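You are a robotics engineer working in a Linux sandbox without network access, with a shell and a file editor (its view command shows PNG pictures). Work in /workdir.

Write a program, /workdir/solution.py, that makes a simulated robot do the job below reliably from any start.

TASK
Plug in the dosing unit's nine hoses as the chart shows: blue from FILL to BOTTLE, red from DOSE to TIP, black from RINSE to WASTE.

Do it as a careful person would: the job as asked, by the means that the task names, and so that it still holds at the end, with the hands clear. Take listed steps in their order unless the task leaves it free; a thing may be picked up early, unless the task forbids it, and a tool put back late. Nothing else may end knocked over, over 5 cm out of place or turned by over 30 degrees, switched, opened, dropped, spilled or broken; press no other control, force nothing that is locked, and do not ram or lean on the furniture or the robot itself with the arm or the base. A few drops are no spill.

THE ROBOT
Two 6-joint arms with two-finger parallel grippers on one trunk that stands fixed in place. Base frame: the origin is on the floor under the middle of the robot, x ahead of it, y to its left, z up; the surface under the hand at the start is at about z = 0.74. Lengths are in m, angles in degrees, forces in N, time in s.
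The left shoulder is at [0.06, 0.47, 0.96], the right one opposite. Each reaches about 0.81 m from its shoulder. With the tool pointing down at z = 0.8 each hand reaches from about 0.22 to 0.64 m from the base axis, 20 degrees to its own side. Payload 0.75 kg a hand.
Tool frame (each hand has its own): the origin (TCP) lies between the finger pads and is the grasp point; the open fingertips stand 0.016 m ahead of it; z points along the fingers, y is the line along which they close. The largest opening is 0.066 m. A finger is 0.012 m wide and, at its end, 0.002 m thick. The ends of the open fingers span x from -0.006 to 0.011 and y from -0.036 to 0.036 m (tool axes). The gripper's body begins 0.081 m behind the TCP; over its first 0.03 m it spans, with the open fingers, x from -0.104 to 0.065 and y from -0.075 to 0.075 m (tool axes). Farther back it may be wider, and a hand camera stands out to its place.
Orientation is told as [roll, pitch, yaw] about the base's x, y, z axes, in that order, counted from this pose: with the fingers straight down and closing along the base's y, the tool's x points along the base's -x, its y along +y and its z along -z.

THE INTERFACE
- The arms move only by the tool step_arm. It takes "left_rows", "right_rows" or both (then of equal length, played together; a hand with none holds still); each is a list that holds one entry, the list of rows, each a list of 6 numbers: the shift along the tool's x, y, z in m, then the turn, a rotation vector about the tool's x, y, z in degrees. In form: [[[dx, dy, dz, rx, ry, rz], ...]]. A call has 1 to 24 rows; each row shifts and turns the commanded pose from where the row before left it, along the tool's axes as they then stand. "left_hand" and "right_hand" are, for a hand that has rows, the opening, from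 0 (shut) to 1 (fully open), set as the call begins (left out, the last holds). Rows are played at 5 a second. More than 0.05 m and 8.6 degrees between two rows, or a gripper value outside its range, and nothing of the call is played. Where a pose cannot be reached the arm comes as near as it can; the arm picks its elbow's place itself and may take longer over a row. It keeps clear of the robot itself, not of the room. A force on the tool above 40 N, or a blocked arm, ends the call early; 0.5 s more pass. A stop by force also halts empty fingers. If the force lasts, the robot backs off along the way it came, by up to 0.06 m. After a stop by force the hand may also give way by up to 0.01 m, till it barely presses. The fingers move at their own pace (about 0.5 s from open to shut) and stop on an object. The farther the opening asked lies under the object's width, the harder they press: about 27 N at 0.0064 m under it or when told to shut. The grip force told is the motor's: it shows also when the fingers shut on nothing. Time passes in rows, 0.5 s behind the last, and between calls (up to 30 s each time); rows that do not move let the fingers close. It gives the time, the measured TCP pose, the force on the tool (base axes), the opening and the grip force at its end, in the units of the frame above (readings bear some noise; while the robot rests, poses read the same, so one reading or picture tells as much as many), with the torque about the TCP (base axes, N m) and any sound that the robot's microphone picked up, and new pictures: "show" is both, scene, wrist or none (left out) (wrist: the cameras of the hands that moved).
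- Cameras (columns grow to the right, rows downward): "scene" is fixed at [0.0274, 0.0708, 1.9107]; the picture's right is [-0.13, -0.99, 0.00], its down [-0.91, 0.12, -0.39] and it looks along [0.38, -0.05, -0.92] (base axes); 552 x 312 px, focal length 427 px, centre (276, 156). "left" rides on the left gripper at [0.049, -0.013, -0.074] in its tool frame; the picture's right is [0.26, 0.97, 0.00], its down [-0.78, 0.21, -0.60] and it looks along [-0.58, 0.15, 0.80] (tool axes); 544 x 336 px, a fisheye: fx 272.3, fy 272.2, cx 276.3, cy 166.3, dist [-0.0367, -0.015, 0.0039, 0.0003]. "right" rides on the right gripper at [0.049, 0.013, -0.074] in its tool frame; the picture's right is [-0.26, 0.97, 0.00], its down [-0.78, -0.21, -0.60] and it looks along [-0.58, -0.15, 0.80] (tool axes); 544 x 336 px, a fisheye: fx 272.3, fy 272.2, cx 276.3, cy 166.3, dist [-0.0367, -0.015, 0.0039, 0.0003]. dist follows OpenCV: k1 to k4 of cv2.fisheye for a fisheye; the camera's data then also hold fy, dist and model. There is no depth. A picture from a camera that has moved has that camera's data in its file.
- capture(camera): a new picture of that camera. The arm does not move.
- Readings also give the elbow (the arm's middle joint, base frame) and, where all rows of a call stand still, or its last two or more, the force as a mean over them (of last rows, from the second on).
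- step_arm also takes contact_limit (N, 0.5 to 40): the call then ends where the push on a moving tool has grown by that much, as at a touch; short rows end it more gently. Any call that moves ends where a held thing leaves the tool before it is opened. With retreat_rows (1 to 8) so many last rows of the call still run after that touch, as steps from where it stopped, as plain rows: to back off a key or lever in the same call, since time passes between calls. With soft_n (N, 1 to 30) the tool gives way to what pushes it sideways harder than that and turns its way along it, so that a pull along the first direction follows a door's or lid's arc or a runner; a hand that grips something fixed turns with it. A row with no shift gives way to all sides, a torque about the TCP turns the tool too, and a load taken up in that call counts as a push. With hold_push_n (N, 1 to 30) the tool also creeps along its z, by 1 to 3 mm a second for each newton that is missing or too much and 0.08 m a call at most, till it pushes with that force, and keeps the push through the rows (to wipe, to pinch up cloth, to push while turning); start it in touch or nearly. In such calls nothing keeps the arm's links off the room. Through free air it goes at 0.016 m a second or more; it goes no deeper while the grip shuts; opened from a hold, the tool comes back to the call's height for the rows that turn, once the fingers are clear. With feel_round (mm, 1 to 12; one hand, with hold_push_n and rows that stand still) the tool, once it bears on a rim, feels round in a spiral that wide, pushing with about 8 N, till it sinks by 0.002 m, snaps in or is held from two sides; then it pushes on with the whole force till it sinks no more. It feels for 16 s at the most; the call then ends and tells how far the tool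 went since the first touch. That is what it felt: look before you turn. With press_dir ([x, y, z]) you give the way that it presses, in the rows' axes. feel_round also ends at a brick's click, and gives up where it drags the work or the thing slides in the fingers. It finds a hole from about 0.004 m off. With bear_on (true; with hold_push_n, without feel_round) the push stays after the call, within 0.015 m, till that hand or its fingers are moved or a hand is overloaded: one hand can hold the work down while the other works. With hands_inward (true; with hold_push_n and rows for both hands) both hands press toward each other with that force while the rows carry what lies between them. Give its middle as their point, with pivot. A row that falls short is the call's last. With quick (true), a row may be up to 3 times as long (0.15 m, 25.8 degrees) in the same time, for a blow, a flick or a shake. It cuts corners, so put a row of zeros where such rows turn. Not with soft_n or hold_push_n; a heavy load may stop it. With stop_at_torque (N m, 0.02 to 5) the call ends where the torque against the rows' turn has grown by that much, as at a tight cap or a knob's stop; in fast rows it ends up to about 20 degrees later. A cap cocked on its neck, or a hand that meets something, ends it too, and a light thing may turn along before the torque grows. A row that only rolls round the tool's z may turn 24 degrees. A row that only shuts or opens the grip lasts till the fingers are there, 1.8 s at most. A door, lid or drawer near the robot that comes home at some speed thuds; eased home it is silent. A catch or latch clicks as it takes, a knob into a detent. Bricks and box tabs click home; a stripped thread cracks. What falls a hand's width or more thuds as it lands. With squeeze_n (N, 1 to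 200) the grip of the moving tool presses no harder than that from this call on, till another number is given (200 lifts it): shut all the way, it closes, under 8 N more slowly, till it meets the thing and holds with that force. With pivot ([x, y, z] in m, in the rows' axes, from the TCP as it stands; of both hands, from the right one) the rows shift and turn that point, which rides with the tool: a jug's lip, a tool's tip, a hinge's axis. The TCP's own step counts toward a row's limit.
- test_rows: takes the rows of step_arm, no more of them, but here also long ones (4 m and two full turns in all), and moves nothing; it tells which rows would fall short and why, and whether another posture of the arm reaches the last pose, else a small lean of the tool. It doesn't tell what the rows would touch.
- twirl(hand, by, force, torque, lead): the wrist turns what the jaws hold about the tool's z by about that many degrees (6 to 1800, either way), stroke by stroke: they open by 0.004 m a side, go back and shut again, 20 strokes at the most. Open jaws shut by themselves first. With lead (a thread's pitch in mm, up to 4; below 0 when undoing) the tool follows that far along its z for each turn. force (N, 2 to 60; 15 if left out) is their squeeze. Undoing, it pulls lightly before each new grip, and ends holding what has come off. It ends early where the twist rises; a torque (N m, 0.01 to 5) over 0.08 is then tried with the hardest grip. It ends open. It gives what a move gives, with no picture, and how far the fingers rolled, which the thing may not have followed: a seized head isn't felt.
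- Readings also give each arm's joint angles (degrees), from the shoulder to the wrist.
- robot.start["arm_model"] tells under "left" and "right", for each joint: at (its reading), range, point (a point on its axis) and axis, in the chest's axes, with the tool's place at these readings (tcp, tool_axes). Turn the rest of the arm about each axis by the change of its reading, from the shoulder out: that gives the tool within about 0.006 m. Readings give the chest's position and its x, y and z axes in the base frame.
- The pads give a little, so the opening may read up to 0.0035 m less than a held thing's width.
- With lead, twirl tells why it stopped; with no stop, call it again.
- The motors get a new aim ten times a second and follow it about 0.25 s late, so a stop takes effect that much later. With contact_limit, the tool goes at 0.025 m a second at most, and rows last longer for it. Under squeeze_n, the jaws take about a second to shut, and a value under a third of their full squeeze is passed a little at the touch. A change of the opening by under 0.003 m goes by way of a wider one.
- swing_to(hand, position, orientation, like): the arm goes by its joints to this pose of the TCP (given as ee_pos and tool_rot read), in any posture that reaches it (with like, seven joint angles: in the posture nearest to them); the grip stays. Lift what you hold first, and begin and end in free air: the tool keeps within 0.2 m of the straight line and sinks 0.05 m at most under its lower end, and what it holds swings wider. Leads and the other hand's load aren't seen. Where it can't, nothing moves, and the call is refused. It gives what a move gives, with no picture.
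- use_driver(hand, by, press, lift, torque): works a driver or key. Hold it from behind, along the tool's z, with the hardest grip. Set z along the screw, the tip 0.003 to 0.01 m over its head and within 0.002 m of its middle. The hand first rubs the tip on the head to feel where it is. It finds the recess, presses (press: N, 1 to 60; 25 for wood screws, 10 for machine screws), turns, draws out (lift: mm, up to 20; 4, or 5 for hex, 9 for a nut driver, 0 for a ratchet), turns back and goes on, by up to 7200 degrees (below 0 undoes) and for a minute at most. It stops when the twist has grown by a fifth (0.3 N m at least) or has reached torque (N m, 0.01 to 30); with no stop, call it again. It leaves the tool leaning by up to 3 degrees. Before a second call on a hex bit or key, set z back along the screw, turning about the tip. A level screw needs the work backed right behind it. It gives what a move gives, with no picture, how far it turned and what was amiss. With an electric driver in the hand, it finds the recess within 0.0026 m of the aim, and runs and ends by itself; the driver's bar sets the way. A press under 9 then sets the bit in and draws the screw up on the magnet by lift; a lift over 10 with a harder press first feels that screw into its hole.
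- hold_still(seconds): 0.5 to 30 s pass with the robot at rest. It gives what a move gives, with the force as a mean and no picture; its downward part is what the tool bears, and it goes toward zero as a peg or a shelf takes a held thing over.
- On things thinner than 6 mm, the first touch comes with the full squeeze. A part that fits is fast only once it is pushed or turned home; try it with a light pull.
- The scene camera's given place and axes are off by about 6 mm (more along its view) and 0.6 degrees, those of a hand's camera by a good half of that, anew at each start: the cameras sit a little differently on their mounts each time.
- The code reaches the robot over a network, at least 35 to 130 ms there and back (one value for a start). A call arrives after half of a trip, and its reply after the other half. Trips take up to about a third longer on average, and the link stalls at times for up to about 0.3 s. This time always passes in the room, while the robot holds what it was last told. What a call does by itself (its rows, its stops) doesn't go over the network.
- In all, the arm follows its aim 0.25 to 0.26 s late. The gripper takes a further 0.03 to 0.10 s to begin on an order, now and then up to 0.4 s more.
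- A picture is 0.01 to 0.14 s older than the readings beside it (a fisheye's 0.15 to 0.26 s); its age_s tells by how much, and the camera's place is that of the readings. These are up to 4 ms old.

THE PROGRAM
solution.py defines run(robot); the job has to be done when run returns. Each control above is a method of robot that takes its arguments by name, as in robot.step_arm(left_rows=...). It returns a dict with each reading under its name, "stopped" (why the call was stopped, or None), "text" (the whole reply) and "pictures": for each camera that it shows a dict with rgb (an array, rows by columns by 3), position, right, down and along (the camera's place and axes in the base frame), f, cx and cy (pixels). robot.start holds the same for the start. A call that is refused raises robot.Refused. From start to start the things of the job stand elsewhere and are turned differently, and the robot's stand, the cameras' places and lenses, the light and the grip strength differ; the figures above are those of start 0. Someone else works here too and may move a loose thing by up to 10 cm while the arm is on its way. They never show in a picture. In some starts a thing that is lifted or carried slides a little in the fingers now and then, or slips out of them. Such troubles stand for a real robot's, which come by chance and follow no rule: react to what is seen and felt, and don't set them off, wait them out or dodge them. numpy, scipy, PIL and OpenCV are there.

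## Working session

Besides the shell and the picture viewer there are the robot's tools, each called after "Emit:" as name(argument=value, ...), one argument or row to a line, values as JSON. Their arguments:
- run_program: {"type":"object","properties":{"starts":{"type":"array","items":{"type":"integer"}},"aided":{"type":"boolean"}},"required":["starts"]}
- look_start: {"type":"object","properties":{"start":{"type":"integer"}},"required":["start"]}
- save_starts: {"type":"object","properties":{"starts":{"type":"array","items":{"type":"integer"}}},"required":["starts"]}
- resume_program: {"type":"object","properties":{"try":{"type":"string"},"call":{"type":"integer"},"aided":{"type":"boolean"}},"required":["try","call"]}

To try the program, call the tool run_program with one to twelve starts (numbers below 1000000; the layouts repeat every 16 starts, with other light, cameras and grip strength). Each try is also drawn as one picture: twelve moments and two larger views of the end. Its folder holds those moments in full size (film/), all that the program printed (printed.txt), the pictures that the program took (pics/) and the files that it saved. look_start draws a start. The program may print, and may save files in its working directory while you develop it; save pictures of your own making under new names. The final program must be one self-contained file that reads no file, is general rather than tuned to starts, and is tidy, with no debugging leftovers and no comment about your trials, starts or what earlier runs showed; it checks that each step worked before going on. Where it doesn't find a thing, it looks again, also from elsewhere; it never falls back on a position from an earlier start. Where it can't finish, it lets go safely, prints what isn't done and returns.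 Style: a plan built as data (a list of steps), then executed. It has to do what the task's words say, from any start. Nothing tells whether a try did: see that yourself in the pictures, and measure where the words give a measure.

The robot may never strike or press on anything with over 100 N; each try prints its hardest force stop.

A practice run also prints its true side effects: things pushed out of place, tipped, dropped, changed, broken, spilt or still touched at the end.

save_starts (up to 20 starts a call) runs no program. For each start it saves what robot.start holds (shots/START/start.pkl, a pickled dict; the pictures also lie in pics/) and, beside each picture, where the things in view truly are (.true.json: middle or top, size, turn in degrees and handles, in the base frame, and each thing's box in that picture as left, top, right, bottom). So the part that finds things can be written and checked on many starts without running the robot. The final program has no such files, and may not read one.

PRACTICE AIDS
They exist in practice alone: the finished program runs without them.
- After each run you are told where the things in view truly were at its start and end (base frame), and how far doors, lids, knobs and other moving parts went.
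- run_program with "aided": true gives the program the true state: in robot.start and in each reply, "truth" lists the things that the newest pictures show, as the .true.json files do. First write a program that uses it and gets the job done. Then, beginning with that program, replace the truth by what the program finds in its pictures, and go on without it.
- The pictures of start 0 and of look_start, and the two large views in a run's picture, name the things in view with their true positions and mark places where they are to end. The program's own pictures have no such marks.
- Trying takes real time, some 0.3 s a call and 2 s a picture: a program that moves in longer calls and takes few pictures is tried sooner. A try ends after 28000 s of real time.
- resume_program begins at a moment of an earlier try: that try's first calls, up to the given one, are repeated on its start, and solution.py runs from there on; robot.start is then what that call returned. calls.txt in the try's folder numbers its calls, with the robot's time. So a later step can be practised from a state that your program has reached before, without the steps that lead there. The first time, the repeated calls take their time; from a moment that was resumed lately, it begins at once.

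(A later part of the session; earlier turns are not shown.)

```bash
cd /workdir && cat src/d_plugs.py src/e_hand.py
```

```text
# ---------------------------------------------------------------- plugs and hoses

# A plug's frame: origin in the middle of its hexagonal body, x toward the metal nose, z up.
BODY, CORNER, NOSE, NOSE_RADIUS, SLEEVE, SLEEVE_RADII = 0.012, 0.00693, 0.0215, 0.0026, 0.021, (0.004, 0.003)
HOSE = 0.24
LYING = 0.006 - SOCKET_HEIGHT
CORNERS = np.array([[0, np.cos(a), np.sin(a)] for a in np.arange(7) * np.pi / 3]) * CORNER
FLATS = direction(CORNERS[:-1] + CORNERS[1:])
COLOURED, METAL, CREASE = range(3)
LYING_SPREAD = (0.003, 0.003, 1e-5, 0.05, 0.02, 0.1)
CELL = 0.0015
CHANCE = 0.4


def plug_outline(eye, roll=0.0):
    """A plug's edges as seen from a point in its frame: points, tangents, outward ways and kinds."""
    rolled = frame(turn=roll * X)[:3, :3]
    edges, eye = [], eye @ rolled
    facing = ((eye - CORNERS[:-1]) * FLATS).sum(1) > 0
    for i in range(6):
        if facing[i] or facing[i - 1]:
            kind = CREASE if facing[i] and facing[i - 1] else COLOURED
            edges.append((CORNERS[i] - BODY * X, CORNERS[i] + BODY * X, CORNERS[i], 8, kind))
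        for end in (X, -X):
            cap = end @ eye > BODY
            if facing[i] or cap:
                edges.append((CORNERS[i] + BODY * end, CORNERS[i + 1] + BODY * end, FLATS[i] if cap else end, 3,
                              CREASE if cap and facing[i] else COLOURED))
    across = direction(np.cross(X, eye))
    for side in (across, -across):
        edges.append((SLEEVE_RADII[0] * side - BODY * X, SLEEVE_RADII[1] * side - SLEEVE * X, side, 4, COLOURED))
        edges.append((NOSE_RADIUS * side + BODY * X, NOSE_RADIUS * side + (NOSE - 0.002) * X, side, 4, METAL))
    ahead = direction(np.cross(eye, across))
    for angle in (-0.7, 0, 0.7):
        way = np.cos(angle) * ahead + np.sin(angle) * across
        place, along = (NOSE - 0.002) * X + 0.0022 * way, 0.0008 * direction(np.cross(way, eye))
        edges.append((place - along, place + along, way, 1, METAL))
    rows = [(a + (0.05 + 0.9 * (k + 0.5) / count) * (b - a), (b - a) / count, direction(outward), kind)
            for a, b, outward, count, kind in edges for k in range(count)]
    points, tangents, outward, kinds = map(np.array, zip(*rows))
    sight = points[:, None] + direction(eye - points)[:, None] * np.linspace(-0.02, 0.02, 41)[:, None]
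    along, radius = sight[..., 0], norm(sight[..., 1:])
    in_body = (np.abs(along) < BODY) & ((sight @ FLATS.T).max(-1) < 0.0063)
    in_ends = np.where(along > 0, (along < NOSE) & (radius < NOSE_RADIUS + 0.0005), radius < SLEEVE_RADII[0])
    in_ends &= np.abs(along) > BODY
    hidden = np.where(kinds == METAL, in_body[:, 21:].any(1),
                      np.where(points[:, 0] < -BODY - 1e-6, in_body.any(1), in_ends[:, 21:].any(1)))
    return *(vectors[~hidden] @ rolled.T for vectors in (points, tangents, outward)), kinds[~hidden]


def lattice(*reaches, step=0.001):
    """All points with coordinates up to these reaches either way."""
    spans = [np.arange(-round(reach / step), round(reach / step) + 1) * step for reach in reaches]
    return np.stack(np.meshgrid(*spans), -1).reshape(-1, len(reaches))


def search_plug(camera, colour, pose, reach, turn=(0, 0, 0), roll=0.0, weights=(1, 3, 0)):
    """Shifts and turns a plug, so far along and about its axes, to suit the picture: score and pose."""
    shifts, best, usual = lattice(*reach), (-9, pose), None
    for angles in sorted(lattice(*turn, step=5 * DEG), key=norm):
        turned = pose @ frame(turn=angles)
        seen = camera.seen_from(turned)
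        points, tangents, outward, kinds = plug_outline(seen.eye, roll)
        middles, normals = seen.edge_normals(points, tangents, outward)
        lengths = norm(seen.project(points + tangents) - middles) * np.take(weights, kinds)
        usual = usual or lengths.sum()
        pixels = seen.project(points + (shifts @ pose[:3, :3].T @ turned[:3, :3])[:, None])
        own, light = (-(sample(camera.slopes(name, 1.2), pixels) * normals).sum(-1) for name in (colour, "light"))
        support = np.tanh(np.choose(kinds, [own / 0.05, light / 0.06, np.abs(light) / 0.04]))
        scores = (support - CHANCE) @ lengths / usual + CHANCE
        if scores.max() > best[0]:
            best = scores.max(), pose @ frame(shifts[scores.argmax()], angles)
    return best


def fit_plug(camera, colour, pose, spread, roll=0.0):
    """Refines a plug's pose on its edges; spread tells how far it may be off along and about its axes."""
    change, prior = np.zeros(6), np.diag(1 / np.square(spread))
    for reach in (3, 2, 1.5):
        seen = camera.seen_from(pose @ frame(change[:3], change[3:]))
        points, tangents, outward, kinds = plug_outline(seen.eye, roll)
        pixels, normals = seen.edge_normals(points, tangents, outward)
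        own, light = (fall_profiles(camera.layer(name), pixels, normals, reach) for name in (colour, "light"))
        offsets, strength = peak(np.choose(kinds[:, None], [own, light, np.abs(light)]))
        slopes = np.array([((seen.project(carried(frame(step[:3], step[3:]), points)) - pixels) * normals).sum(1)
                           for step in 1e-5 * np.eye(6)]).T / 1e-5
        wanted = offsets / 2 + slopes @ change
        for _ in range(5):
            weighted = slopes.T * (strength > 0.02) / (0.5 + (wanted - slopes @ change) ** 2 * 2 / reach)
            change = np.linalg.solve(weighted @ slopes + prior, weighted @ wanted)
    return pose @ frame(change[:3], change[3:])


def level(pose):
    """A plug's pose laid flat on the table."""
    return frame([*pose[:2, 3], LYING], heading(pose) * Z)


def behind_fingers(eye, points, gap):
    """Which points a finger hides from the eye (all in the tool's frame)."""
    hidden = False
    for side in (1, -1):
        inner, outer = (FINGER_EDGES[k] * [1, side, 1] + side * (gap - FULL_GAP) / 2 * Y for k in (0, 2))
        core, within = (inner[1] + outer[1]) / 2 - eye, True
        for a, b in (inner, outer):
            normal = direction(np.cross(a - eye, b - eye))
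            within = within & (direction(points - eye) @ normal * np.sign(core @ normal) > -0.03)
        hidden = hidden | within
    return hidden


def behind_boxes(eye, points, boxes):
    hidden = np.zeros(points.shape[:-1], bool)
    steepness = 1 / (points - eye + 1e-9)
    for box in boxes:
        first, second = (box[0] - eye) * steepness, (box[1] - eye) * steepness
        enter, leave = np.minimum(first, second).max(-1), np.maximum(first, second).min(-1)
        hidden |= (enter < leave) & (enter < 1) & (leave > 0)
    return hidden


def disc(radius):
    return cv2.getStructuringElement(cv2.MORPH_ELLIPSE, (2 * round(radius / CELL) + 1,) * 2)


@dataclass(eq=False)
class Plug:
    colour: str
    pose: np.ndarray
    score: float
    distance: float

    @property
    def place(self):
        return self.pose[:3, 3]

    def is_like(self, other):
        along, across, _ = np.abs(carried(inverse(self.pose), other.place))
        return self.colour == other.colour and along < 0.02 and across < 0.009


class Bench:
    """What lies on the table (in the unit's frame), kept up from the newest pictures."""

    def __init__(self):
        xs, ys = (np.arange(low, high, CELL) for low, high in BENCH.T)
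        self.points = np.stack(np.meshgrid(xs, ys, [LYING - 0.002], indexing="ij"), -1)[:, :, 0]
        self.maps = {colour: np.zeros(self.points.shape[:2], np.float32) for colour in COLOURS}
        self.seen = np.zeros(self.points.shape[:2], np.float32)
        self.plugs = []

    @staticmethod
    def cells(points):
        """Column and row of points in the maps."""
        return (np.asarray(points)[..., 1::-1] - BENCH[0, ::-1]) / CELL

    def at(self, image, points):
        return sample(image, self.cells(points).reshape(-1, 1, 2)).reshape(np.shape(points)[:-1])

    def update(self, camera, tool, gap, screens):
        """Takes in a picture; screens are boxes that hide the table."""
        near = norm(self.points - camera.eye) < min(0.42, 2 * (camera.eye[2] - LYING))
        points = self.points[near]
        pixels = camera.project(points)
        into_tool = inverse(tool)
        shown, by_unit = np.zeros_like(near), np.zeros_like(near)
        by_unit[near] = behind_boxes(camera.eye, points, UNIT_BOXES + [[-0.004], [0.004]])
        shown[near] = (camera.shows(pixels, 6) & ~by_unit[near] & ~behind_boxes(camera.eye, points, screens)
                       & ~behind_fingers(carried(into_tool, camera.eye), carried(into_tool, points), gap))
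        if shown.sum() < 2000:
            return
        everywhere = np.zeros(near.shape + (2,), np.float32)
        everywhere[near] = pixels
        light = sample(camera.layer("light"), everywhere)
        usual, fresh = np.median(light[shown]), {}
        for colour, gain in (("blue", 190), ("red", 150)):
            tint = sample(camera.layer(colour), everywhere)
            fresh[colour] = (tint - np.median(tint[shown])) * gain / np.exp(usual) * shown
        # The unit counts as dark, so that the shadow at its foot is not taken for a hose.
        ground = np.where(shown, np.minimum(cv2.blur(light, (3, 3)), usual + 0.15), (usual - 0.1) * ~by_unit)
        ground = cv2.morphologyEx(ground.astype(np.float32), cv2.MORPH_CLOSE, disc(0.02))
        coloured = cv2.dilate(np.maximum(fresh["blue"], fresh["red"]).clip(0), disc(0.003))
        fresh["black"] = ((ground - light - 0.1) / 0.55 - 2 * coloured) * shown
        inner = cv2.erode(np.uint8(shown), disc(0.011)).astype(np.float32)
        self.seen[shown] = 1
        found = []
        for colour in COLOURS:
            self.maps[colour][shown] = fresh[colour][shown].clip(0, 1)
            found += self.plugs_in(camera, colour, inner)
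        for old in self.plugs:
            again = [plug for plug in found if plug.is_like(old)]
            if again and old.score > again[0].score and old.distance < 0.87 * again[0].distance:
                found[found.index(again[0])] = old
            elif not again and self.at(inner, old.place) < 0.5:
                found.append(old)
        self.plugs = found

    def plugs_in(self, camera, colour, inner):
        """The plugs of one colour in a picture: thick ends of hoses that have a plug's outline."""
        found, evidence = [], self.maps[colour]
        thickness = cv2.GaussianBlur(evidence, (0, 0), 0.004 / CELL) * inner
        patch = grid(np.zeros(3), X, Y, 0.018, 0.003, 0.003)
        onward = grid(0.038 * X, Y, X, 0.004, 0.008, 0.002)
        for spot in maxima(thickness, 11, 0.45 if colour == "black" else 0.62)[:12]:
            poses = [frame([*self.points[spot][:2], LYING], angle * Z) for angle in np.arange(18) * np.pi / 18]
            along = poses[np.argmax([self.at(evidence, carried(pose, patch)).sum() for pose in poses])]
            options = []
            for flip in (0, np.pi):
                score, pose = search_plug(camera, colour, along @ frame(turn=flip * Z),
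                                          (0.007, 0.007, 0), 10 * DEG * Z)
                behind, ahead = (self.at(evidence, carried(pose, way * onward)).max(1).mean() for way in (-1, 1))
                score -= 0.3 * (1 - np.tanh(3 * (behind - ahead)))
                options.append(Plug(colour, pose, score, norm(pose[:3, 3] - camera.eye)))
            plug = max(options, key=lambda option: option.score)
            _keep("candidate", colour=colour, pose=plug.pose, score=plug.score, thick=thickness[spot])
            if plug.score > (0.47 if colour == "black" else 0.57):
                plug.pose = level(fit_plug(camera, colour, plug.pose, LYING_SPREAD))
                found.append(plug)
        return [plug for plug in found if not any(other.is_like(plug) and other.score > plug.score for other in found)]

    def trace(self, plug):
        """The likeliest course of a plug's hose, up to where the other plug's sleeve would be."""
        step, bends = 0.006, np.array([-14, -7, -3, 0, 3, 7, 14]) * DEG
        evidence = cv2.GaussianBlur(np.maximum(self.maps[plug.colour], 0.3 * (1 - self.seen)), (0, 0), 0.8)
        paths = carried(plug.pose, -BODY * X)[None, None]
        headings, scores = np.array([heading(plug.pose) + np.pi]), np.zeros(1)
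        for _ in range(round((HOSE - BODY - SLEEVE) / step)):
            parents = np.repeat(np.arange(len(paths)), len(bends))
            headings = (headings[:, None] + bends).ravel()
            ends = paths[parents, -1] + step * np.c_[np.cos(headings), np.sin(headings), 0 * headings]
            scores = (scores[:, None] - 12 * bends ** 2).ravel() + np.tanh(2 * self.at(evidence, ends))
            order = np.argsort(-scores)
            states = np.round(np.c_[ends[order, :2] / 0.002, headings[order] / (5 * DEG)])
            keep = order[np.sort(np.unique(states, axis=0, return_index=True)[1])[:150]]
            paths = np.concatenate([paths[parents[keep]], ends[keep, None]], 1)
            headings, scores = headings[keep], scores[keep]
        return paths[0], np.tanh(2 * self.at(evidence, paths[0])).mean()

    def hoses(self, colour):
        """The plugs of a colour that have a hose, each with its course."""
        traced = [(plug, *self.trace(plug)) for plug in self.plugs if plug.colour == colour]
        return [(plug, course) for plug, course, evidence in traced if evidence > 0.55]

    def forget(self, plug, course):
        """Takes a hose that was lifted off the maps."""
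        line = np.vstack([carried(plug.pose, NOSE * X), course, course[-1] + 6 * (course[-1] - course[-2])])
        cv2.polylines(self.maps[plug.colour], [np.int32(self.cells(line))], False, 0, round(0.022 / CELL))
        self.plugs = [other for other in self.plugs if other.colour != plug.colour
                      or norm(line[:, :2] - other.place[:2]).min() > 0.011]

    def room(self, pose, colour):
        """How far the table is free to both sides of a place on a hose; 0 if another lies across."""
        over = carried(pose, lattice(0.009, 0.006, 0, step=0.003))
        if any((self.at(self.maps[other], over) > 0.6).sum() > 2 for other in COLOURS if other != colour):
            return 0.0
        room, sides = 0.03, np.arange(0.009, 0.03, 0.001)
        for way, other in product((Y, -Y), COLOURS):
            beside = carried(pose, lattice(0.012, 0, 0, step=0.003)[:, None] + sides[:, None] * way)
            taken = self.at(self.maps[other], beside) > 0.5
            if other == colour:
                taken &= (np.cumsum(~taken, 1) > 0) | (sides > 0.019)
            room = sides[taken.any(0)].min(initial=room)
        return room

    def crowding(self, place):
        """How much lies close round a place."""
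        offsets = lattice(0.045, 0.045, 0, step=0.003)
        weights = np.exp(-(norm(offsets) / 0.025) ** 2)
        return sum(self.at(evidence, place + offsets) @ weights for evidence in self.maps.values()) / 30


# ---------------------------------------------------------------- the hands at the unit

# A finger from tip to root: least and most x, how far it stands outside the gap, and z.
FINGER = np.array([[-0.006, 0.007, 0.003, 0.016], [-0.012, 0.016, 0.017, -0.02], [-0.022, 0.025, 0.036, -0.055]])
FINGER = np.vstack([np.linspace(FINGER[0], FINGER[1], 4)[:-1], np.linspace(FINGER[1], FINGER[2], 4)])
PALM = np.array([[-0.104, 0], [-0.104, 0.035], [-0.072, 0.055], [-0.04, 0.075], [0, 0.075], [0.03, 0.075], [0.07, 0.04]])
HULL = np.array([[x, side * y, z] for x, y in PALM for side in (1, -1) for z in (-0.081, -0.12)]
                + [[x, y, -0.055] for x in (0.04, 0.07) for y in (-0.035, 0, 0.035)]
                + [[0.05 * np.cos(a), 0.05 * np.sin(a), -0.2] for a in np.arange(8) * np.pi / 4])
OBSTACLES = np.vstack([UNIT_BOXES, WALL])
TRAVEL = 0.115
STIFFNESS = np.array([62, 170, 230, 42, 80, np.inf])


def finger_points(gap):
    return np.array([[x, side * (gap / 2 + out), z] for *ends, out, z in FINGER for x in ends for side in (1, -1)])


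def raised(pose, height):
    return shifted(pose, max(height - pose[2, 3], 0) * Z)


def facing(tool):
    """The way that a hand looks: the heading of a plug that it holds."""
    return np.arctan2(-tool[0, 1], tool[1, 1])


class Hand:
    """An arm that is moved in the unit's frame and kept clear of the unit, the wall and the pedestal."""

    def __init__(self, arm, calibration):
        self.arm, self.calibration, self.sign = arm, calibration, arm.sign
        self.fix = np.eye(4)
        self.park_pose = tool_pose([0.34, 0.44 * arm.sign, 1.08])

    @property
    def unit(self):
        return self.calibration.unit @ self.fix

    @property
    def tool(self):
        return inverse(self.unit) @ self.arm.pose()

    def margin(self, pose):
        return self.arm.margin(self.unit @ pose)

    def winding(self, pose):
        """Where a hand faces in a pose, counted past half a turn the way that the wrist gets there."""
        q = self.arm.solve(self.unit @ pose)
        rough = q[0] - q[5] - q[3] * np.cos(q[4])
        return rough + wrapped(facing(pose) - rough)

    def clearance(self, pose, gap):
        points = carried(pose, np.vstack([finger_points(gap), HULL]))
        return min(box_distance(points, OBSTACLES).min(), box_distance(carried(self.unit, points), PEDESTAL).min())

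    def allows(self, pose, gap, spare=0.006):
        return self.margin(pose) >= 0 and self.clearance(pose, gap) >= spare

    def is_clear(self, route, gap):
        """Whether a route can be played, and keeps off everything as well as its ends do."""
        if any(self.margin(pose) < 0 for pose in route[:-1]):
            return False
        try:
            path = self.arm.path([self.unit @ pose for pose in route])
        except Trouble:
            return False
        spare = [self.clearance(inverse(self.unit) @ self.arm.pose(q), gap) for q in [*path[::2], path[-1]]]
        return min(spare) >= min(0.012, spare[0] - 0.002, spare[-1] - 0.002)

    def first_clear(self, routes, gap):
        for route in routes:
            if self.is_clear(route, gap):
                return route
        raise Trouble(f"the {self.arm.side} hand finds no free way")

    def go(self, *poses, **options):
        camera = self.arm.move(*(self.unit @ pose for pose in poses), **options)
        return camera and camera.seen_from(self.unit)

    def hubs(self, start, end, height):
        """Two poses over the open table where the hand has room to turn from one pose to the other."""
        place = [-0.07, 0.3 * self.sign, height]
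        return [shifted(pose, place - pose[:3, 3]) for pose in (start, end)]

    def travel(self, pose, look=False):
        """Takes the open hand to a pose, over all hoses."""
        start = self.tool
        step = difference(start, pose)
        routes = [[pose]] if norm(step[:3]) < 0.06 and norm(step[3:]) < 40 * DEG else []
        for height in (TRAVEL, 0.18, 0.25):
            up, over = raised(start, height), raised(pose, height)
            routes += [[up, over, pose], [up, *self.hubs(start, pose, height), over, pose]]
        routes.append([raised(start, TRAVEL), *self.hubs(start, pose, 0.18), pose])
        return self.go(*self.first_clear(routes, FULL_GAP), gap=FULL_GAP, look=look)

    def settle(self, pose, tolerance, tries):
        for _ in range(tries):
            if norm(self.tool[:2, 3] - pose[:2, 3]) < tolerance:
                return
            self.go(pose)

    def view(self, point, height, yaw=0.0):
        """A pose from which the camera sees a point between the fingertips, or None."""
        for turn, tilt, share in product((0, 30, -30, 70, -70), (-12, 0, 12, 24), (1, 0.8)):
            pose = tool_pose([0, 0, 0], yaw + turn * DEG, tilt * DEG)
            eye = carried(pose, self.arm.mount[:3, 3])
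            sight = carried(pose, 0.016 * Z) - eye
            pose = shifted(pose, point + sight * share * height / sight[2] - eye)
            if self.allows(pose, FULL_GAP, 0.02):
                return pose
        return None

    def creep(self, shift, way=None):
        """Shifts the aim without turning it. No joint turns against a way, as friction would hold it."""
        arm = self.arm
        wrist = self.unit[:3, :3].T @ arm.jacobian(arm.joints, -arm.hand * Z)[:, :3]
        if way is not None:
            senses = np.sign(np.linalg.solve(wrist, way))
            shift = wrist @ (senses * (senses * np.linalg.solve(wrist, shift)).clip(0))
        aim = arm.solve(shifted(arm.pose(arm.aim), self.unit[:3, :3] @ shift))
        if aim is None:
            raise Trouble("a pose is out of reach")
        arm.play([aim])

    def touch(self, lowest):
        """Comes down till the fingertips rest lightly on something, or to a lowest height."""
        for _ in range(8):
            height = self.tool[2, 3]
            if height < lowest:
                return
            self.creep(-0.003 * Z)
            _say("    touch", (self.tool[2, 3] - height) * 1000, self.arm.force)
            if self.tool[2, 3] > height - 0.0012 or self.arm.force[2] > 8:
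                return

    def press(self, pose, lead, point, force):
        """Aims so far past a pose that the soft joints put a force on a point of the tool there."""
        arm, q = self.arm, self.arm.solve(self.unit @ pose)
        if q is None:
            raise Trouble("a pose is out of reach")
        arm.play([q - arm.offsets + lead + self.unit[:3, :3] @ force @ arm.jacobian(q, point) / STIFFNESS])

    def relax(self):
        """Takes the aim back to where the arm stands, so that it presses on nothing."""
        self.arm.play([self.arm.reading + self.arm.lead.mean(0)] * 2)

    def resync(self):
        """Makes the aim known again after a stop."""
        if not self.arm.synced:
            self.arm.swing(self.arm.pose())

    def park(self):
        self.travel(inverse(self.unit) @ self.park_pose)
```

```bash
cd /workdir && cat src/f_job.py
```

```text
# ---------------------------------------------------------------- the job

# Poses of the right hand (place; yaw, tilt and roll in degrees) from which the rings are sighted.
FIRST_LOOKS = [([0.29, -0.14, 0.97], 15, 22), ([0.3, -0.2, 1.0], 0, 15), ([0.28, -0.06, 1.02], 30, 22)]
SIGHTINGS = [([-0.09, -0.1, 0.13], 0, 10, 0), ([-0.07, -0.15, 0.06], 35, 15, -15), ([-0.06, -0.04, 0.06], -25, 20, 15),
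             ([-0.04, -0.12, 0.035], 0, 25, 0), ([0.0, -0.12, 0.11], -10, 0, 20), ([-0.1, -0.25, 0.14], 50, 25, 0)]
STATIONS = [(-0.13, 0.25), (0.1, 0.26), (0.1, 0.42), (-0.13, 0.42)]
MORE_STATIONS = [(-0.13, 0.09), (-0.13, -0.06), (-0.04, 0.2), (0.18, 0.33), (-0.02, 0.34), (-0.19, 0.3)]
HELD_GAP, NARROW = (0.0095, 0.0147), 0.022
RUN_UP, HOME_DEPTH = 0.022, 0.0085
CARRY = 0.255
ATTEMPTS, ROUNDS = 4, 1
CLOSE_UP = (1, 0.5, 1)


@dataclass
class Step:
    """One plug to seat. A lower socket takes a loose hose, an upper one that hose's free end."""
    hand: Hand
    colour: str
    socket: int
    partner: int
    fan: float

    @property
    def upper(self):
        return self.socket > 8

    @property
    def lower(self):
        return min(self.socket, self.partner)

    def __str__(self):
        name = ("BOTTLE", "TIP", "WASTE", "FILL", "DOSE", "RINSE")[COLOURS.index(self.colour) + 3 * self.upper]
        return f"{self.colour} hose into {MODULES[self.socket % 9 // 3]} {name}"


@dataclass
class Grasp:
    plug: Plug
    course: np.ndarray
    hold: np.ndarray
    gap: float
    cost: float

    @property
    def pose(self):
        return self.plug.pose @ self.hold

    @property
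    def hover(self):
        return self.plug.pose @ shifted(self.hold, [-0.035, 0, 0.065])


def hold_on(twist, tilt, roll, gap):
    """The tool's pose in a lying plug's frame, with its lowest fingertip just off the table."""
    hold = tool_pose([0, 0, 0], twist, tilt, roll)
    lift = -carried(hold, finger_points(gap)[:4])[:, 2].min() - 0.006
    return shifted(hold, -hold[:3, 2] * lift / -hold[2, 2])


def seat(socket, depth):
    """The pose of a plug whose nose is so deep in a socket."""
    return frame(SOCKETS[socket] + (depth - NOSE) * X)


def unrolled(held):
    """A plug's pose in the tool's frame, with its y along the line of the fingers' closing."""
    level = held.copy()
    level[:3, 2] = direction(np.cross(held[:3, 0], Y))
    level[:3, 1] = np.cross(level[:3, 2], held[:3, 0])
    return level


class Job:
    def __init__(self, robot):
        self.robot = robot
        arms = [Arm(robot, side) for side in ("left", "right")]
        self.calibration = Calibration(arms)
        self.hands = [Hand(arm, self.calibration) for arm in arms]
        self.bench = Bench()
        self.chart, self.partners, self.seated, self.laid = {}, {}, {}, {}
        self.misses, self.hints = [], []
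        self.busy = self.held = None

    # ------------------------------------------------------------ getting ready

    def prepare(self):
        for hand in self.hands:
            hand.arm.swing(hand.park_pose)
        for hand in self.hands:
            self.busy = hand
            self.calibrate(hand)
            self.survey(hand, STATIONS)
            hand.park()
        self.busy = None
        if len(self.chart) < len(MODULES):
            raise Trouble("the chart could not be read")

    def sight(self, hand, camera, windows, spread):
        """Adds a picture of the rings to the calibration, and reads what it shows of the chart."""
        fit = track_rings(camera, range(len(SOCKETS)), windows, spread)
        if fit is None:
            return False
        self.calibration.add(hand.arm, camera, fit)
        self.calibration.update()
        for module in set(range(len(MODULES))) - set(self.chart):
            reading = read_chart(camera.nudged(fit.x), module)
            if reading:
                self.chart[module] = reading
        return True

    def calibrate(self, hand):
        arm, mirror = hand.arm, np.array([1, -hand.sign, 1])
        mount = fit_mount(arm, self.robot.start["pictures"][arm.side])
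        for place, yaw, tilt in FIRST_LOOKS:
            pose = tool_pose(place * mirror, -hand.sign * yaw * DEG, tilt * DEG)
            camera = arm.move(pose, gap=FULL_GAP, look=True)
            mount, unit = mount or fit_mount(arm, camera.picture), find_unit(camera)
            if mount is None or unit is None:
                continue
            self.calibration.mounts[arm], arm.mount = mount, mount[0]
            if self.calibration.unit is None:
                self.calibration.unit = unit
            if self.sight(hand, camera.seen_from(unit), (0.014, 0.005), (0.02, 0.06)):
                break
        else:
            raise Trouble("the unit was not found")
        seen = 0
        for place, yaw, tilt, roll in SIGHTINGS:
            pose = tool_pose(place * mirror, -hand.sign * yaw * DEG, tilt * DEG, -hand.sign * roll * DEG)
            if hand.allows(pose, FULL_GAP):
                seen += self.sight(hand, hand.go(pose, look=True), (0.014, 0.005), (0.01, 0.04))
        _say("calibrated", arm.side, seen, arm.offsets / DEG, self.calibration.unit[:3, 3] * 1000, self.calibration.fit.cost, self.chart.keys())
        if seen < 3:
            raise Trouble("the sockets were not seen well enough")

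    def screens(self):
        """Boxes round the seated plugs and the finished loops."""
        boxes = [SOCKETS[k] + [[-0.036, -0.01, -0.01], [0, 0.01, 0.01]] for k in self.seated]
        for k in self.seated:
            if k < 9 and self.partners[k] in self.seated:
                low, high = sorted(SOCKETS[[k, self.partners[k]], 1])
                boxes.append(np.array([[-0.105, low - 0.012, -0.015], [0.0, high + 0.012, 0.06]]))
        return boxes

    def look(self, hand, pose):
        if pose is None:
            return None
        camera = hand.travel(pose, look=True)
        self.bench.update(camera, hand.tool, FULL_GAP, self.screens())
        _keep("look", side=hand.arm.side, pose=camera.pose, tool=hand.tool, seated=self.screens(), plugs=[(p.colour, p.pose, p.score) for p in self.bench.plugs])
        return camera

    def survey(self, hand, stations):
        for x, y in stations:
            self.look(hand, hand.view([x, y * hand.sign, LYING], 0.26))

    def plan(self):
        """The middle module first; in each the lower sockets, from the side that the hoses are laid to."""
        steps = []
        for module, hand in product((1, 2, 0), self.hands):
            pairs = [(3 * module + lower, 9 + 3 * module + upper, colour)
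                     for colour, (lower, upper) in self.chart[module].items() if self.hand_for(module, colour) is hand]
            pairs.sort(key=lambda pair: hand.sign * pair[0])
            fans = np.array([92, 76, 60] if module != 1 else [78, 62, 50]) * DEG
            steps += [Step(hand, colour, lower, upper, fan) for (lower, upper, colour), fan in zip(pairs, fans)]
            pairs.sort(key=lambda pair: -hand.sign * pair[1])
            steps += [Step(hand, colour, upper, lower, 70 * DEG) for lower, upper, colour in pairs]
        return steps

    def hand_for(self, module, colour):
        """Each outer module has its own hand; the middle one that with more hose of the colour."""
        if module == 1:
            length = self.bench.maps[colour] > 0.5
            ends = sum(np.sign(plug.place[1]) for plug, _ in self.bench.hoses(colour))
            return self.hands[int(ends + 2 * np.sign(self.bench.points[length, 1]).mean() < 0)]
        return self.hands[module // 2]

    # ------------------------------------------------------------ picking up

    def candidates(self, step):
        """The plugs that would do for a step, with their hoses' courses."""
        hoses = self.bench.hoses(step.colour)
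        tied = [SOCKETS[k] - 0.034 * X for k, colour in self.seated.items()
                if colour == step.colour and self.partners[k] not in self.seated]
        gaps = [min((norm(course[-6:, :2] - end[:2]).min() for end in tied), default=1.0) for _, course in hoses]
        if step.partner in self.seated:
            return [hose for hose, gap in zip(hoses, gaps) if gap < 0.06 and gap == min(gaps)]
        return [hose for hose, gap in zip(hoses, gaps) if gap > 0.06]

    def grasp_of(self, hand, plug, course, tied):
        """The best way to take a plug, or None. A tied hose must not be twisted on the way in."""
        room = self.bench.room(plug.pose, plug.colour)
        wide = float(np.clip(2 * (room - 0.0045), NARROW, 0.032))
        base = (1 - plug.score + 3 * max(0.02 - room, 0) / 0.02 + 10 * max(abs(plug.place[1]) - 0.42, 0)
                + sum(norm(plug.place - miss) < 0.025 for miss in self.misses))
        options = sorted((abs(twist) / 25 + abs(tilt - 20) / 25 + abs(roll) / 5, twist, tilt, roll) for twist, tilt, roll
                         in product((0, 6, -6, 12, -12), (20, 13, 27), (0, 7, -7)))
        for cost, *angles in options:
            gap = NARROW if angles[2] else wide
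            grasp = Grasp(plug, course, hold_on(*np.radians(angles), gap), gap, base + cost)
            if not (hand.margin(grasp.pose) > 1.5 * DEG and hand.allows(grasp.pose, gap)
                    and hand.allows(grasp.hover, FULL_GAP)):
                continue
            winding = hand.winding(grasp.pose)
            if abs(winding - hand.winding(grasp.hover)) < 1 and not (tied and abs(winding) > 200 * DEG):
                return grasp
        return None

    def best_grasp(self, step):
        grasps = [self.grasp_of(step.hand, *hose, step.partner in self.seated) for hose in self.candidates(step)]
        return min((grasp for grasp in grasps if grasp), key=lambda grasp: grasp.cost, default=None)

    def approach(self, step):
        """Hovers over the plug for a step, once a picture from there has shown that it can be taken."""
        hand, searches = step.hand, [STATIONS, MORE_STATIONS[:2], MORE_STATIONS[2:]]
        if step.partner in self.laid:
            middle = (self.laid.pop(step.partner) * 2 + SOCKETS[step.partner]) / 3
            outward = middle - SOCKETS[step.partner]
            self.look(hand, hand.view([*middle[:2], LYING], 0.24, np.arctan2(outward[1], outward[0])))
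        while self.hints:
            self.look(hand, hand.view([*self.hints.pop()[:2], LYING], 0.24))
        target = None
        for _ in range(10):
            grasp = self.best_grasp(step)
            if target and any(plug.is_like(target.plug) for plug in self.bench.plugs):
                here = [self.grasp_of(hand, *hose, step.partner in self.seated) for hose in self.candidates(step)
                        if hose[0].is_like(target.plug)]
                if here and here[0] and here[0].cost < grasp.cost + 0.6:
                    grasp = here[0]
                    if abs(hand.winding(grasp.pose) - hand.winding(hand.tool)) < 30 * DEG:
                        return grasp
            target = grasp
            if grasp:
                _say("hover", grasp.plug.place * 1000, heading(grasp.plug.pose) / DEG, "cost", grasp.cost, "gap", grasp.gap * 1000)
                self.look(hand, grasp.hover)
            elif searches:
                _say("search")
                self.survey(hand, searches.pop(0))
            else:
                break
        raise Missing(f"no {step.colour} plug lies where it can be taken")

    def relocate(self, camera, plug):
        """Finds a lying plug again from close by."""
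        score, pose = search_plug(camera, plug.colour, plug.pose, (0.007, 0.005, 0), 5 * DEG * Z, weights=CLOSE_UP)
        pose = fit_plug(camera, plug.colour, pose, LYING_SPREAD)
        _say("  relocate", difference(plug.pose, pose)[:3] * 1000, difference(plug.pose, pose)[3:] / DEG, score)
        _keep("plug", pose=camera.pose, colour=plug.colour, plug=pose)
        if score < 0.4:
            raise Trouble("the plug is no longer where it lay")
        plug.pose = level(pose)

    def straddle(self, hand, grasp):
        """Sets the fingertips on the table to both sides of a plug. The touch tells the table's true height."""
        above = shifted(grasp.pose, 0.016 * Z)
        camera = hand.go(shifted(above, 0.015 * Z), above, pace=0.6, gap=grasp.gap, look=True)
        self.relocate(camera, grasp.plug)
        for _ in range(3):
            hand.settle(shifted(grasp.pose, 0.013 * Z), 0.0015, 3)
            hand.go(shifted(grasp.pose, 0.003 * Z), pace=0.2)
            hand.touch(grasp.pose[2, 3] - 0.006)
            rise, sight = hand.tool[2, 3] - grasp.pose[2, 3], grasp.plug.place - camera.eye
            grasp.plug.pose = shifted(grasp.plug.pose, sight * min(rise, 0.0015) / sight[2])
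            miss = carried(inverse(grasp.plug.pose), hand.tool[:3, 3]) - grasp.hold[:3, 3]
            _say("  down", rise * 1000, miss * 1000, hand.arm.force)
            if rise > 0.004:
                break
            if -0.005 < miss[0] < 0.0035 and abs(miss[1]) < 0.005:
                return
            hand.go(shifted(hand.tool, 0.013 * Z), pace=0.3)
        raise Trouble("the fingers did not get round the plug")

    def pick(self, hand, grasp):
        """Takes a plug and lifts it a little; gives its pose in the tool's frame."""
        self.misses.append(grasp.plug.place)
        self.straddle(hand, grasp)
        hand.arm.grip(0.0)
        self.check_grip(hand)
        held = inverse(hand.tool) @ grasp.plug.pose
        held[1, 3], held[1, 0] = 0, 0
        held[:3, 0] = direction(held[:3, 0])
        self.held = unrolled(held)
        self.bench.forget(grasp.plug, grasp.course)
        held = self.in_hand(hand, hand.go(shifted(hand.tool, 0.03 * Z), pace=0.4, look=True), grasp.plug.colour, 0.004)
        self.misses.pop()
        return held

    def holds(self, hand):
        return HELD_GAP[0] < hand.arm.gap < HELD_GAP[1]

    def check_grip(self, hand):
        if not self.holds(hand):
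            raise Trouble(f"the {hand.arm.side} hand does not hold a plug")

    def in_hand(self, hand, camera, colour, play=0.0):
        """Measures how the plug sits between the fingers: on its corners or its flats, and if it has slid."""
        self.check_grip(hand)
        camera, gap = camera.at(hand.arm.mount), hand.arm.gap
        rolls = np.radians([0] if gap > 0.0127 else [30] if gap < 0.0118 else [-17, 17])
        near, wide = (max(((*search_plug(camera, colour, self.held, reach, turn * DEG * Y, roll, CLOSE_UP), roll)
                           for roll in rolls), key=lambda found: found[0])
                      for reach, turn in (((play, 0, 0), 0), ((0.009, 0, 0.006), 25)))
        slid = wide[0] > near[0] + (0.04 if play else 0.08)
        score, start, roll = wide if slid else near
        fitted = fit_plug(camera, colour, start, (0.001, 0.0002, 0.001 if slid else 0.0004, 0.1, 0.04, 0.005), roll)
        _say("  held", fitted[:3, 3] * 1000, "off", difference(self.held, fitted) * ([1000] * 3 + [57.3] * 3), "scores", near[0], wide[0], "SLID" * int(slid), gap * 1000)
        _keep("held", side=hand.arm.side, pose=camera.pose, colour=colour, plug=fitted, prior=self.held, roll=roll)
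        self.held = unrolled(fitted)
        if slid and score < 0.5:
            raise Trouble("the plug has shifted in the fingers")
        return self.held

    # ------------------------------------------------------------ carrying

    def landing(self, step):
        """How the free plug of a hose that sits in a lower socket is best laid."""
        hand, options = step.hand, []
        for angle in np.arange(48, 101, 4) * DEG:
            chord = 0.235 - 0.017 * angle ** 2
            place = seat(step.lower, HOME_DEPTH)[:3, 3] + [-chord * np.cos(angle), hand.sign * chord * np.sin(angle), LYING]
            if box_distance(place, UNIT_BOXES) < 0.045:
                continue
            cost = abs(angle - step.fan) / (20 * DEG) + self.bench.crowding(place)
            cost += sum(2 * np.exp(-(norm(place - other) / 0.04) ** 2) for other in self.laid.values())
            for turn in (0, 20 * DEG):
                pose = frame(place, hand.sign * (np.pi - angle - turn) * Z) @ hold_on(0, 20 * DEG, 0, 0.03)
                cost += 0 if hand.allows(pose, 0.03) and abs(hand.winding(pose)) < 200 * DEG else 2
            options.append((cost, angle, place))
        _, angle, place = min(options)
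        _say("landing", min(options)[0], angle / DEG, place * 1000)
        return frame(place, hand.sign * (np.pi - angle - 20 * DEG) * Z)

    def entry(self, hand, socket, held):
        """The turn of the plug about its axis that leaves the arm most room at a socket."""
        options = []
        for roll in np.array([0, 8, -8, 16, -16, 24, -24]) * DEG:
            poses = [seat(socket, depth) @ frame(turn=roll * X) @ inverse(held) for depth in (-0.015, HOME_DEPTH)]
            if hand.clearance(poses[1], HELD_GAP[1]) > 0.001:
                options.append((min(*map(hand.margin, poses), 10 * DEG) - 0.3 * abs(roll), roll))
        if not options or max(options)[0] < -8 * DEG:
            raise Trouble("the plug sits too askew in the fingers")
        return frame(turn=max(options)[1] * X)

    def carry_loose(self, step, grasp, held, before):
        """Lifts a hose clear, sets its free plug down beside the unit and leads the held one in."""
        hand, start, grip = step.hand, step.hand.tool, inverse(held)
        landing = self.landing(step)[:3, 3]
        inward = direction((before[:3, 3] - 0.03 * X - landing) * [1, 1, 0])
        yaw = np.arctan2(inward[1], inward[0])
        arc = [frame(landing + radius * (np.cos(rise * DEG) * inward + np.sin(rise * DEG) * Z), share * yaw * Z) @ grip
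               for radius, rise, share in ((0.262, 78, 1), (0.218, 68, 1), (0.214, 50, 0.9), (0.205, 32, 0.5))]
        routes = []
        for share, hub in product((0.4, 0.2, 0, -0.2), (False, True)):
            place = start[:3, 3] + share * (grasp.course[-1] - grasp.plug.place)
            place[1:] = np.clip(place[1], -0.42, 0.42), CARRY
            top = shifted(start, place - start[:3, 3])
            routes.append([top, *(hand.hubs(start, arc[0], CARRY) if hub else []), arc[0]])
        hand.go(*hand.first_clear(routes, HELD_GAP[1]), pace=0.7)
        self.laid[step.socket] = landing
        return arc[1:] + [shifted(before, [-0.005, 0, 0.03])]

    def carry_tied(self, step, held, before):
        """The way for the free plug of a seated hose: round in a bow, over the other hoses."""
        hand, grip = step.hand, inverse(held)
        winding = hand.winding(hand.tool)
        side = np.sign(winding)
        lower, upper = SOCKETS[step.partner], SOCKETS[step.socket]
        bow = [frame([-0.065, lower[1] + 0.14 * side, 0.05], side * min(abs(winding), 50 * DEG) * Z) @ grip,
               frame([-0.04, upper[1] + 0.05 * side, 0.088], side * min(abs(winding), 15 * DEG) * Z) @ grip]
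        return [pose for pose in bow if hand.allows(pose, HELD_GAP[1])] + [shifted(before, [-0.01, 0, 0.025])]

    # ------------------------------------------------------------ plugging in

    def align(self, step, camera):
        """Corrects the unit's place from the rings in a picture and measures the plug again."""
        hand = step.hand
        near = [k for k in range(len(SOCKETS)) if k not in self.seated and norm(SOCKETS[k] - SOCKETS[step.socket]) < 0.13]
        fit = track_rings(camera, near, (), (0.0015, 0.006))
        _keep("align", side=hand.arm.side, pose=camera.pose, near=near, socket=step.socket, x=None if fit is None else fit.x)
        if fit is not None:
            hand.fix = hand.fix @ camera.pose @ inverse(camera.nudged(fit.x).pose)
        _say("  align", None if fit is None else len(fit.fun) - 6, (carried(hand.fix, SOCKETS[step.socket]) - SOCKETS[step.socket]) * 1000)
        return self.in_hand(hand, camera, step.colour)

    def steer(self, hand, mouth, nose):
        """Leads the nose (a point of the tool) up to a socket's mouth; whether it stands well before it."""
        for depth, gain in ((-0.0095, 1.0), (-0.007, 0.8), (-0.0045, 0.7), (-0.0025, 0.6)):
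            miss = mouth + depth * X - carried(hand.tool, nose)
            _say("    steer", (carried(hand.tool, nose) - mouth) * 1000)
            if miss[0] > 0.0005:
                hand.creep(miss * [1, gain, gain], X)
        _say("    steer", (carried(hand.tool, nose) - mouth) * 1000)
        return norm((mouth - carried(hand.tool, nose))[1:]) < 0.0015

    def push(self, hand, mouth, nose):
        """Pushes the nose along the socket's axis, harder while it sticks; whether it snapped in."""
        arm, start = hand.arm, hand.tool
        lead, force, snaps = arm.aim - arm.reading, 0.0, arm.heard("snap")
        line = (mouth + carried(start, nose)) / 2
        depth = (carried(start, nose) - mouth)[0]
        for _ in range(24):
            snapped = arm.heard("snap") > snaps
            goal = [mouth[0] + depth + 0.0015, *line[1:]]
            try:
                hand.press(shifted(start, goal - carried(start, nose)), lead, nose, (force + snapped) * X)
            except Trouble as trouble:
                _say("    push stopped", trouble)
                break
            before, depth = depth, (carried(hand.tool, nose) - mouth)[0]
            _say("    push", force, (carried(hand.tool, nose) - mouth) * 1000, difference(start, hand.tool)[3:] / DEG, arm.force, arm.gap * 1000, arm.heard("snap") - snaps)
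            force += 0.0 if depth > before + 0.001 or depth < -0.003 else 1.5
            if snapped or not self.holds(hand) or force > (8 if depth < 0.002 else 15) or depth > HOME_DEPTH + 0.004:
                break
        return arm.heard("snap") > snaps

    def insert(self, step, route):
        hand, mouth = step.hand, SOCKETS[step.socket]
        camera = hand.go(*route, pace=0.6, look=True)
        asides = [0, 0, 0.0013, -0.0013]
        for _ in range(7):
            held = self.align(step, camera)
            entry = self.entry(hand, step.socket, held) @ inverse(held)
            camera = hand.go(seat(step.socket, -RUN_UP) @ entry, seat(step.socket, -0.012) @ entry, pace=0.2, look=True)
            nose = carried(self.align(step, camera), NOSE * X)
            if self.steer(hand, mouth + asides[0] * Z, nose):
                if self.push(hand, mouth + asides.pop(0) * Z, nose):
                    _keep("home", side=hand.arm.side, tool=hand.tool, nose=nose, socket=step.socket)
                    return
                hand.relax()
            camera = hand.go(shifted(hand.tool, (mouth[0] - RUN_UP - carried(hand.tool, nose)[0]) * X), pace=0.15, look=True)
            if not asides:
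                break
        raise Trouble("the plug would not go in")

    def release(self, step):
        hand = step.hand
        self.seated[step.socket] = step.colour
        hand.relax()
        hand.arm.grip(0.025)
        hand.go(shifted(hand.tool, [-0.003, 0, 0.02]), shifted(hand.tool, [-0.02, 0, 0.05]), pace=0.4)
        hand.resync()
        _say("  seated", hand.arm.sounds[-2:])

    def connect(self, step):
        hand = step.hand
        grasp = self.approach(step)
        held = self.pick(hand, grasp)
        before = seat(step.socket, -RUN_UP) @ self.entry(hand, step.socket, held) @ inverse(held)
        if step.partner in self.seated:
            route = self.carry_tied(step, held, before)
        else:
            route = self.carry_loose(step, grasp, held, before)
        self.insert(step, route + [before])
        self.release(step)

    def put_down(self, step):
        """Lays the held plug on the table: below the hand, or where there is room if that is at the unit."""
        hand, tool = step.hand, step.hand.tool
        place, route = frame([*tool[:2, 3], LYING], facing(tool) * Z), []
        if box_distance(tool[:3, 3], UNIT_BOXES) < 0.05:
            hand.go(shifted(tool, -0.025 * X), pace=0.15)
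            place, route = self.landing(step), [raised(shifted(tool, -0.06 * X), 0.05)]
        down = shifted(place @ hold_on(0, 20 * DEG, 0, NARROW), 0.007 * Z)
        hand.go(*hand.first_clear([route + [raised(down, 0.03), down]], HELD_GAP[1]), pace=0.5)

    def recover(self, step):
        """Lets go of whatever the hand holds and takes it up into free air."""
        hand = step.hand
        with suppress(Trouble):
            hand.relax()
            if self.holds(hand) and step.socket not in self.seated:
                self.put_down(step)
        with suppress(Trouble):
            hand.relax()
            hand.arm.grip(0.026)
        if step.socket not in self.seated:
            self.laid.pop(step.socket, None)
            self.hints.append(hand.tool[:3, 3])
        for lift in ([0, 0, 0.02], [-0.02, 0, 0.02], [0.02, 0, 0.02]):
            with suppress(Trouble):
                hand.go(raised(shifted(hand.tool, lift), 0.05), pace=0.4)
                hand.resync()
                return

    # ------------------------------------------------------------ the whole

    def employ(self, hand):
        """Only one hand at a time is over the table's middle."""
        if self.busy not in (None, hand):
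            self.busy.park()
        self.busy = hand

    def inspect(self):
        """Looks at the sockets and strikes those off the list that show no plug."""
        for hand, y in product(self.hands, (0.04, 0.12)):
            self.employ(hand)
            pose = tool_pose([-0.03, y * hand.sign, 0.12], -hand.sign * 10 * DEG, 5 * DEG)
            camera = hand.travel(pose, look=True)
            matches = {k: ring_match(camera, grid(SOCKETS[k], Y, Z, 0.014, 0.014, 0.0005), 0.0005, k > 8).max()
                       for k in range(18) if abs(SOCKETS[k, 1] - y * hand.sign) < 0.045}
            _say("inspect", {k: (round(float(m), 2), k in self.seated) for k, m in matches.items()})
            _keep("inspect", side=hand.arm.side, pose=camera.pose, seated=dict(self.seated))

    def attempt(self, step):
        self.employ(step.hand)
        _say("=====", step, step.hand.arm.side)
        for _ in range(ATTEMPTS):
            try:
                self.connect(step)
            except Trouble as trouble:
                _say("TROUBLE", trouble)
                print(f"{step}: {trouble}")
                self.recover(step)
                if isinstance(trouble, Missing):
                    return
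            finally:
                step.hand.fix = np.eye(4)
            if step.socket in self.seated:
                return

    def execute(self, steps):
        self.partners = {a: b for step in steps for a, b in ((step.socket, step.partner), (step.partner, step.socket))}
        for _ in range(ROUNDS):
            for step in steps:
                if step.socket not in self.seated and (step.partner in self.seated or not step.upper):
                    self.attempt(step)
            self.inspect()
            if len(self.seated) == len(steps):
                return


def run(robot):
    job, steps = Job(robot), []
    try:
        job.prepare()
        steps = job.plan()[:_STEPS]
        job.execute(steps)
    except Trouble as trouble:
        _say("GAVE UP", trouble)
        print(f"Stopped: {trouble}")
    with suppress(Trouble):
        job.employ(None)
    left = [str(step) for step in steps if step.socket not in job.seated]
    print("Not done: " + (", ".join(left) or "all hoses") if left or not steps else "All nine hoses are plugged in.")
```

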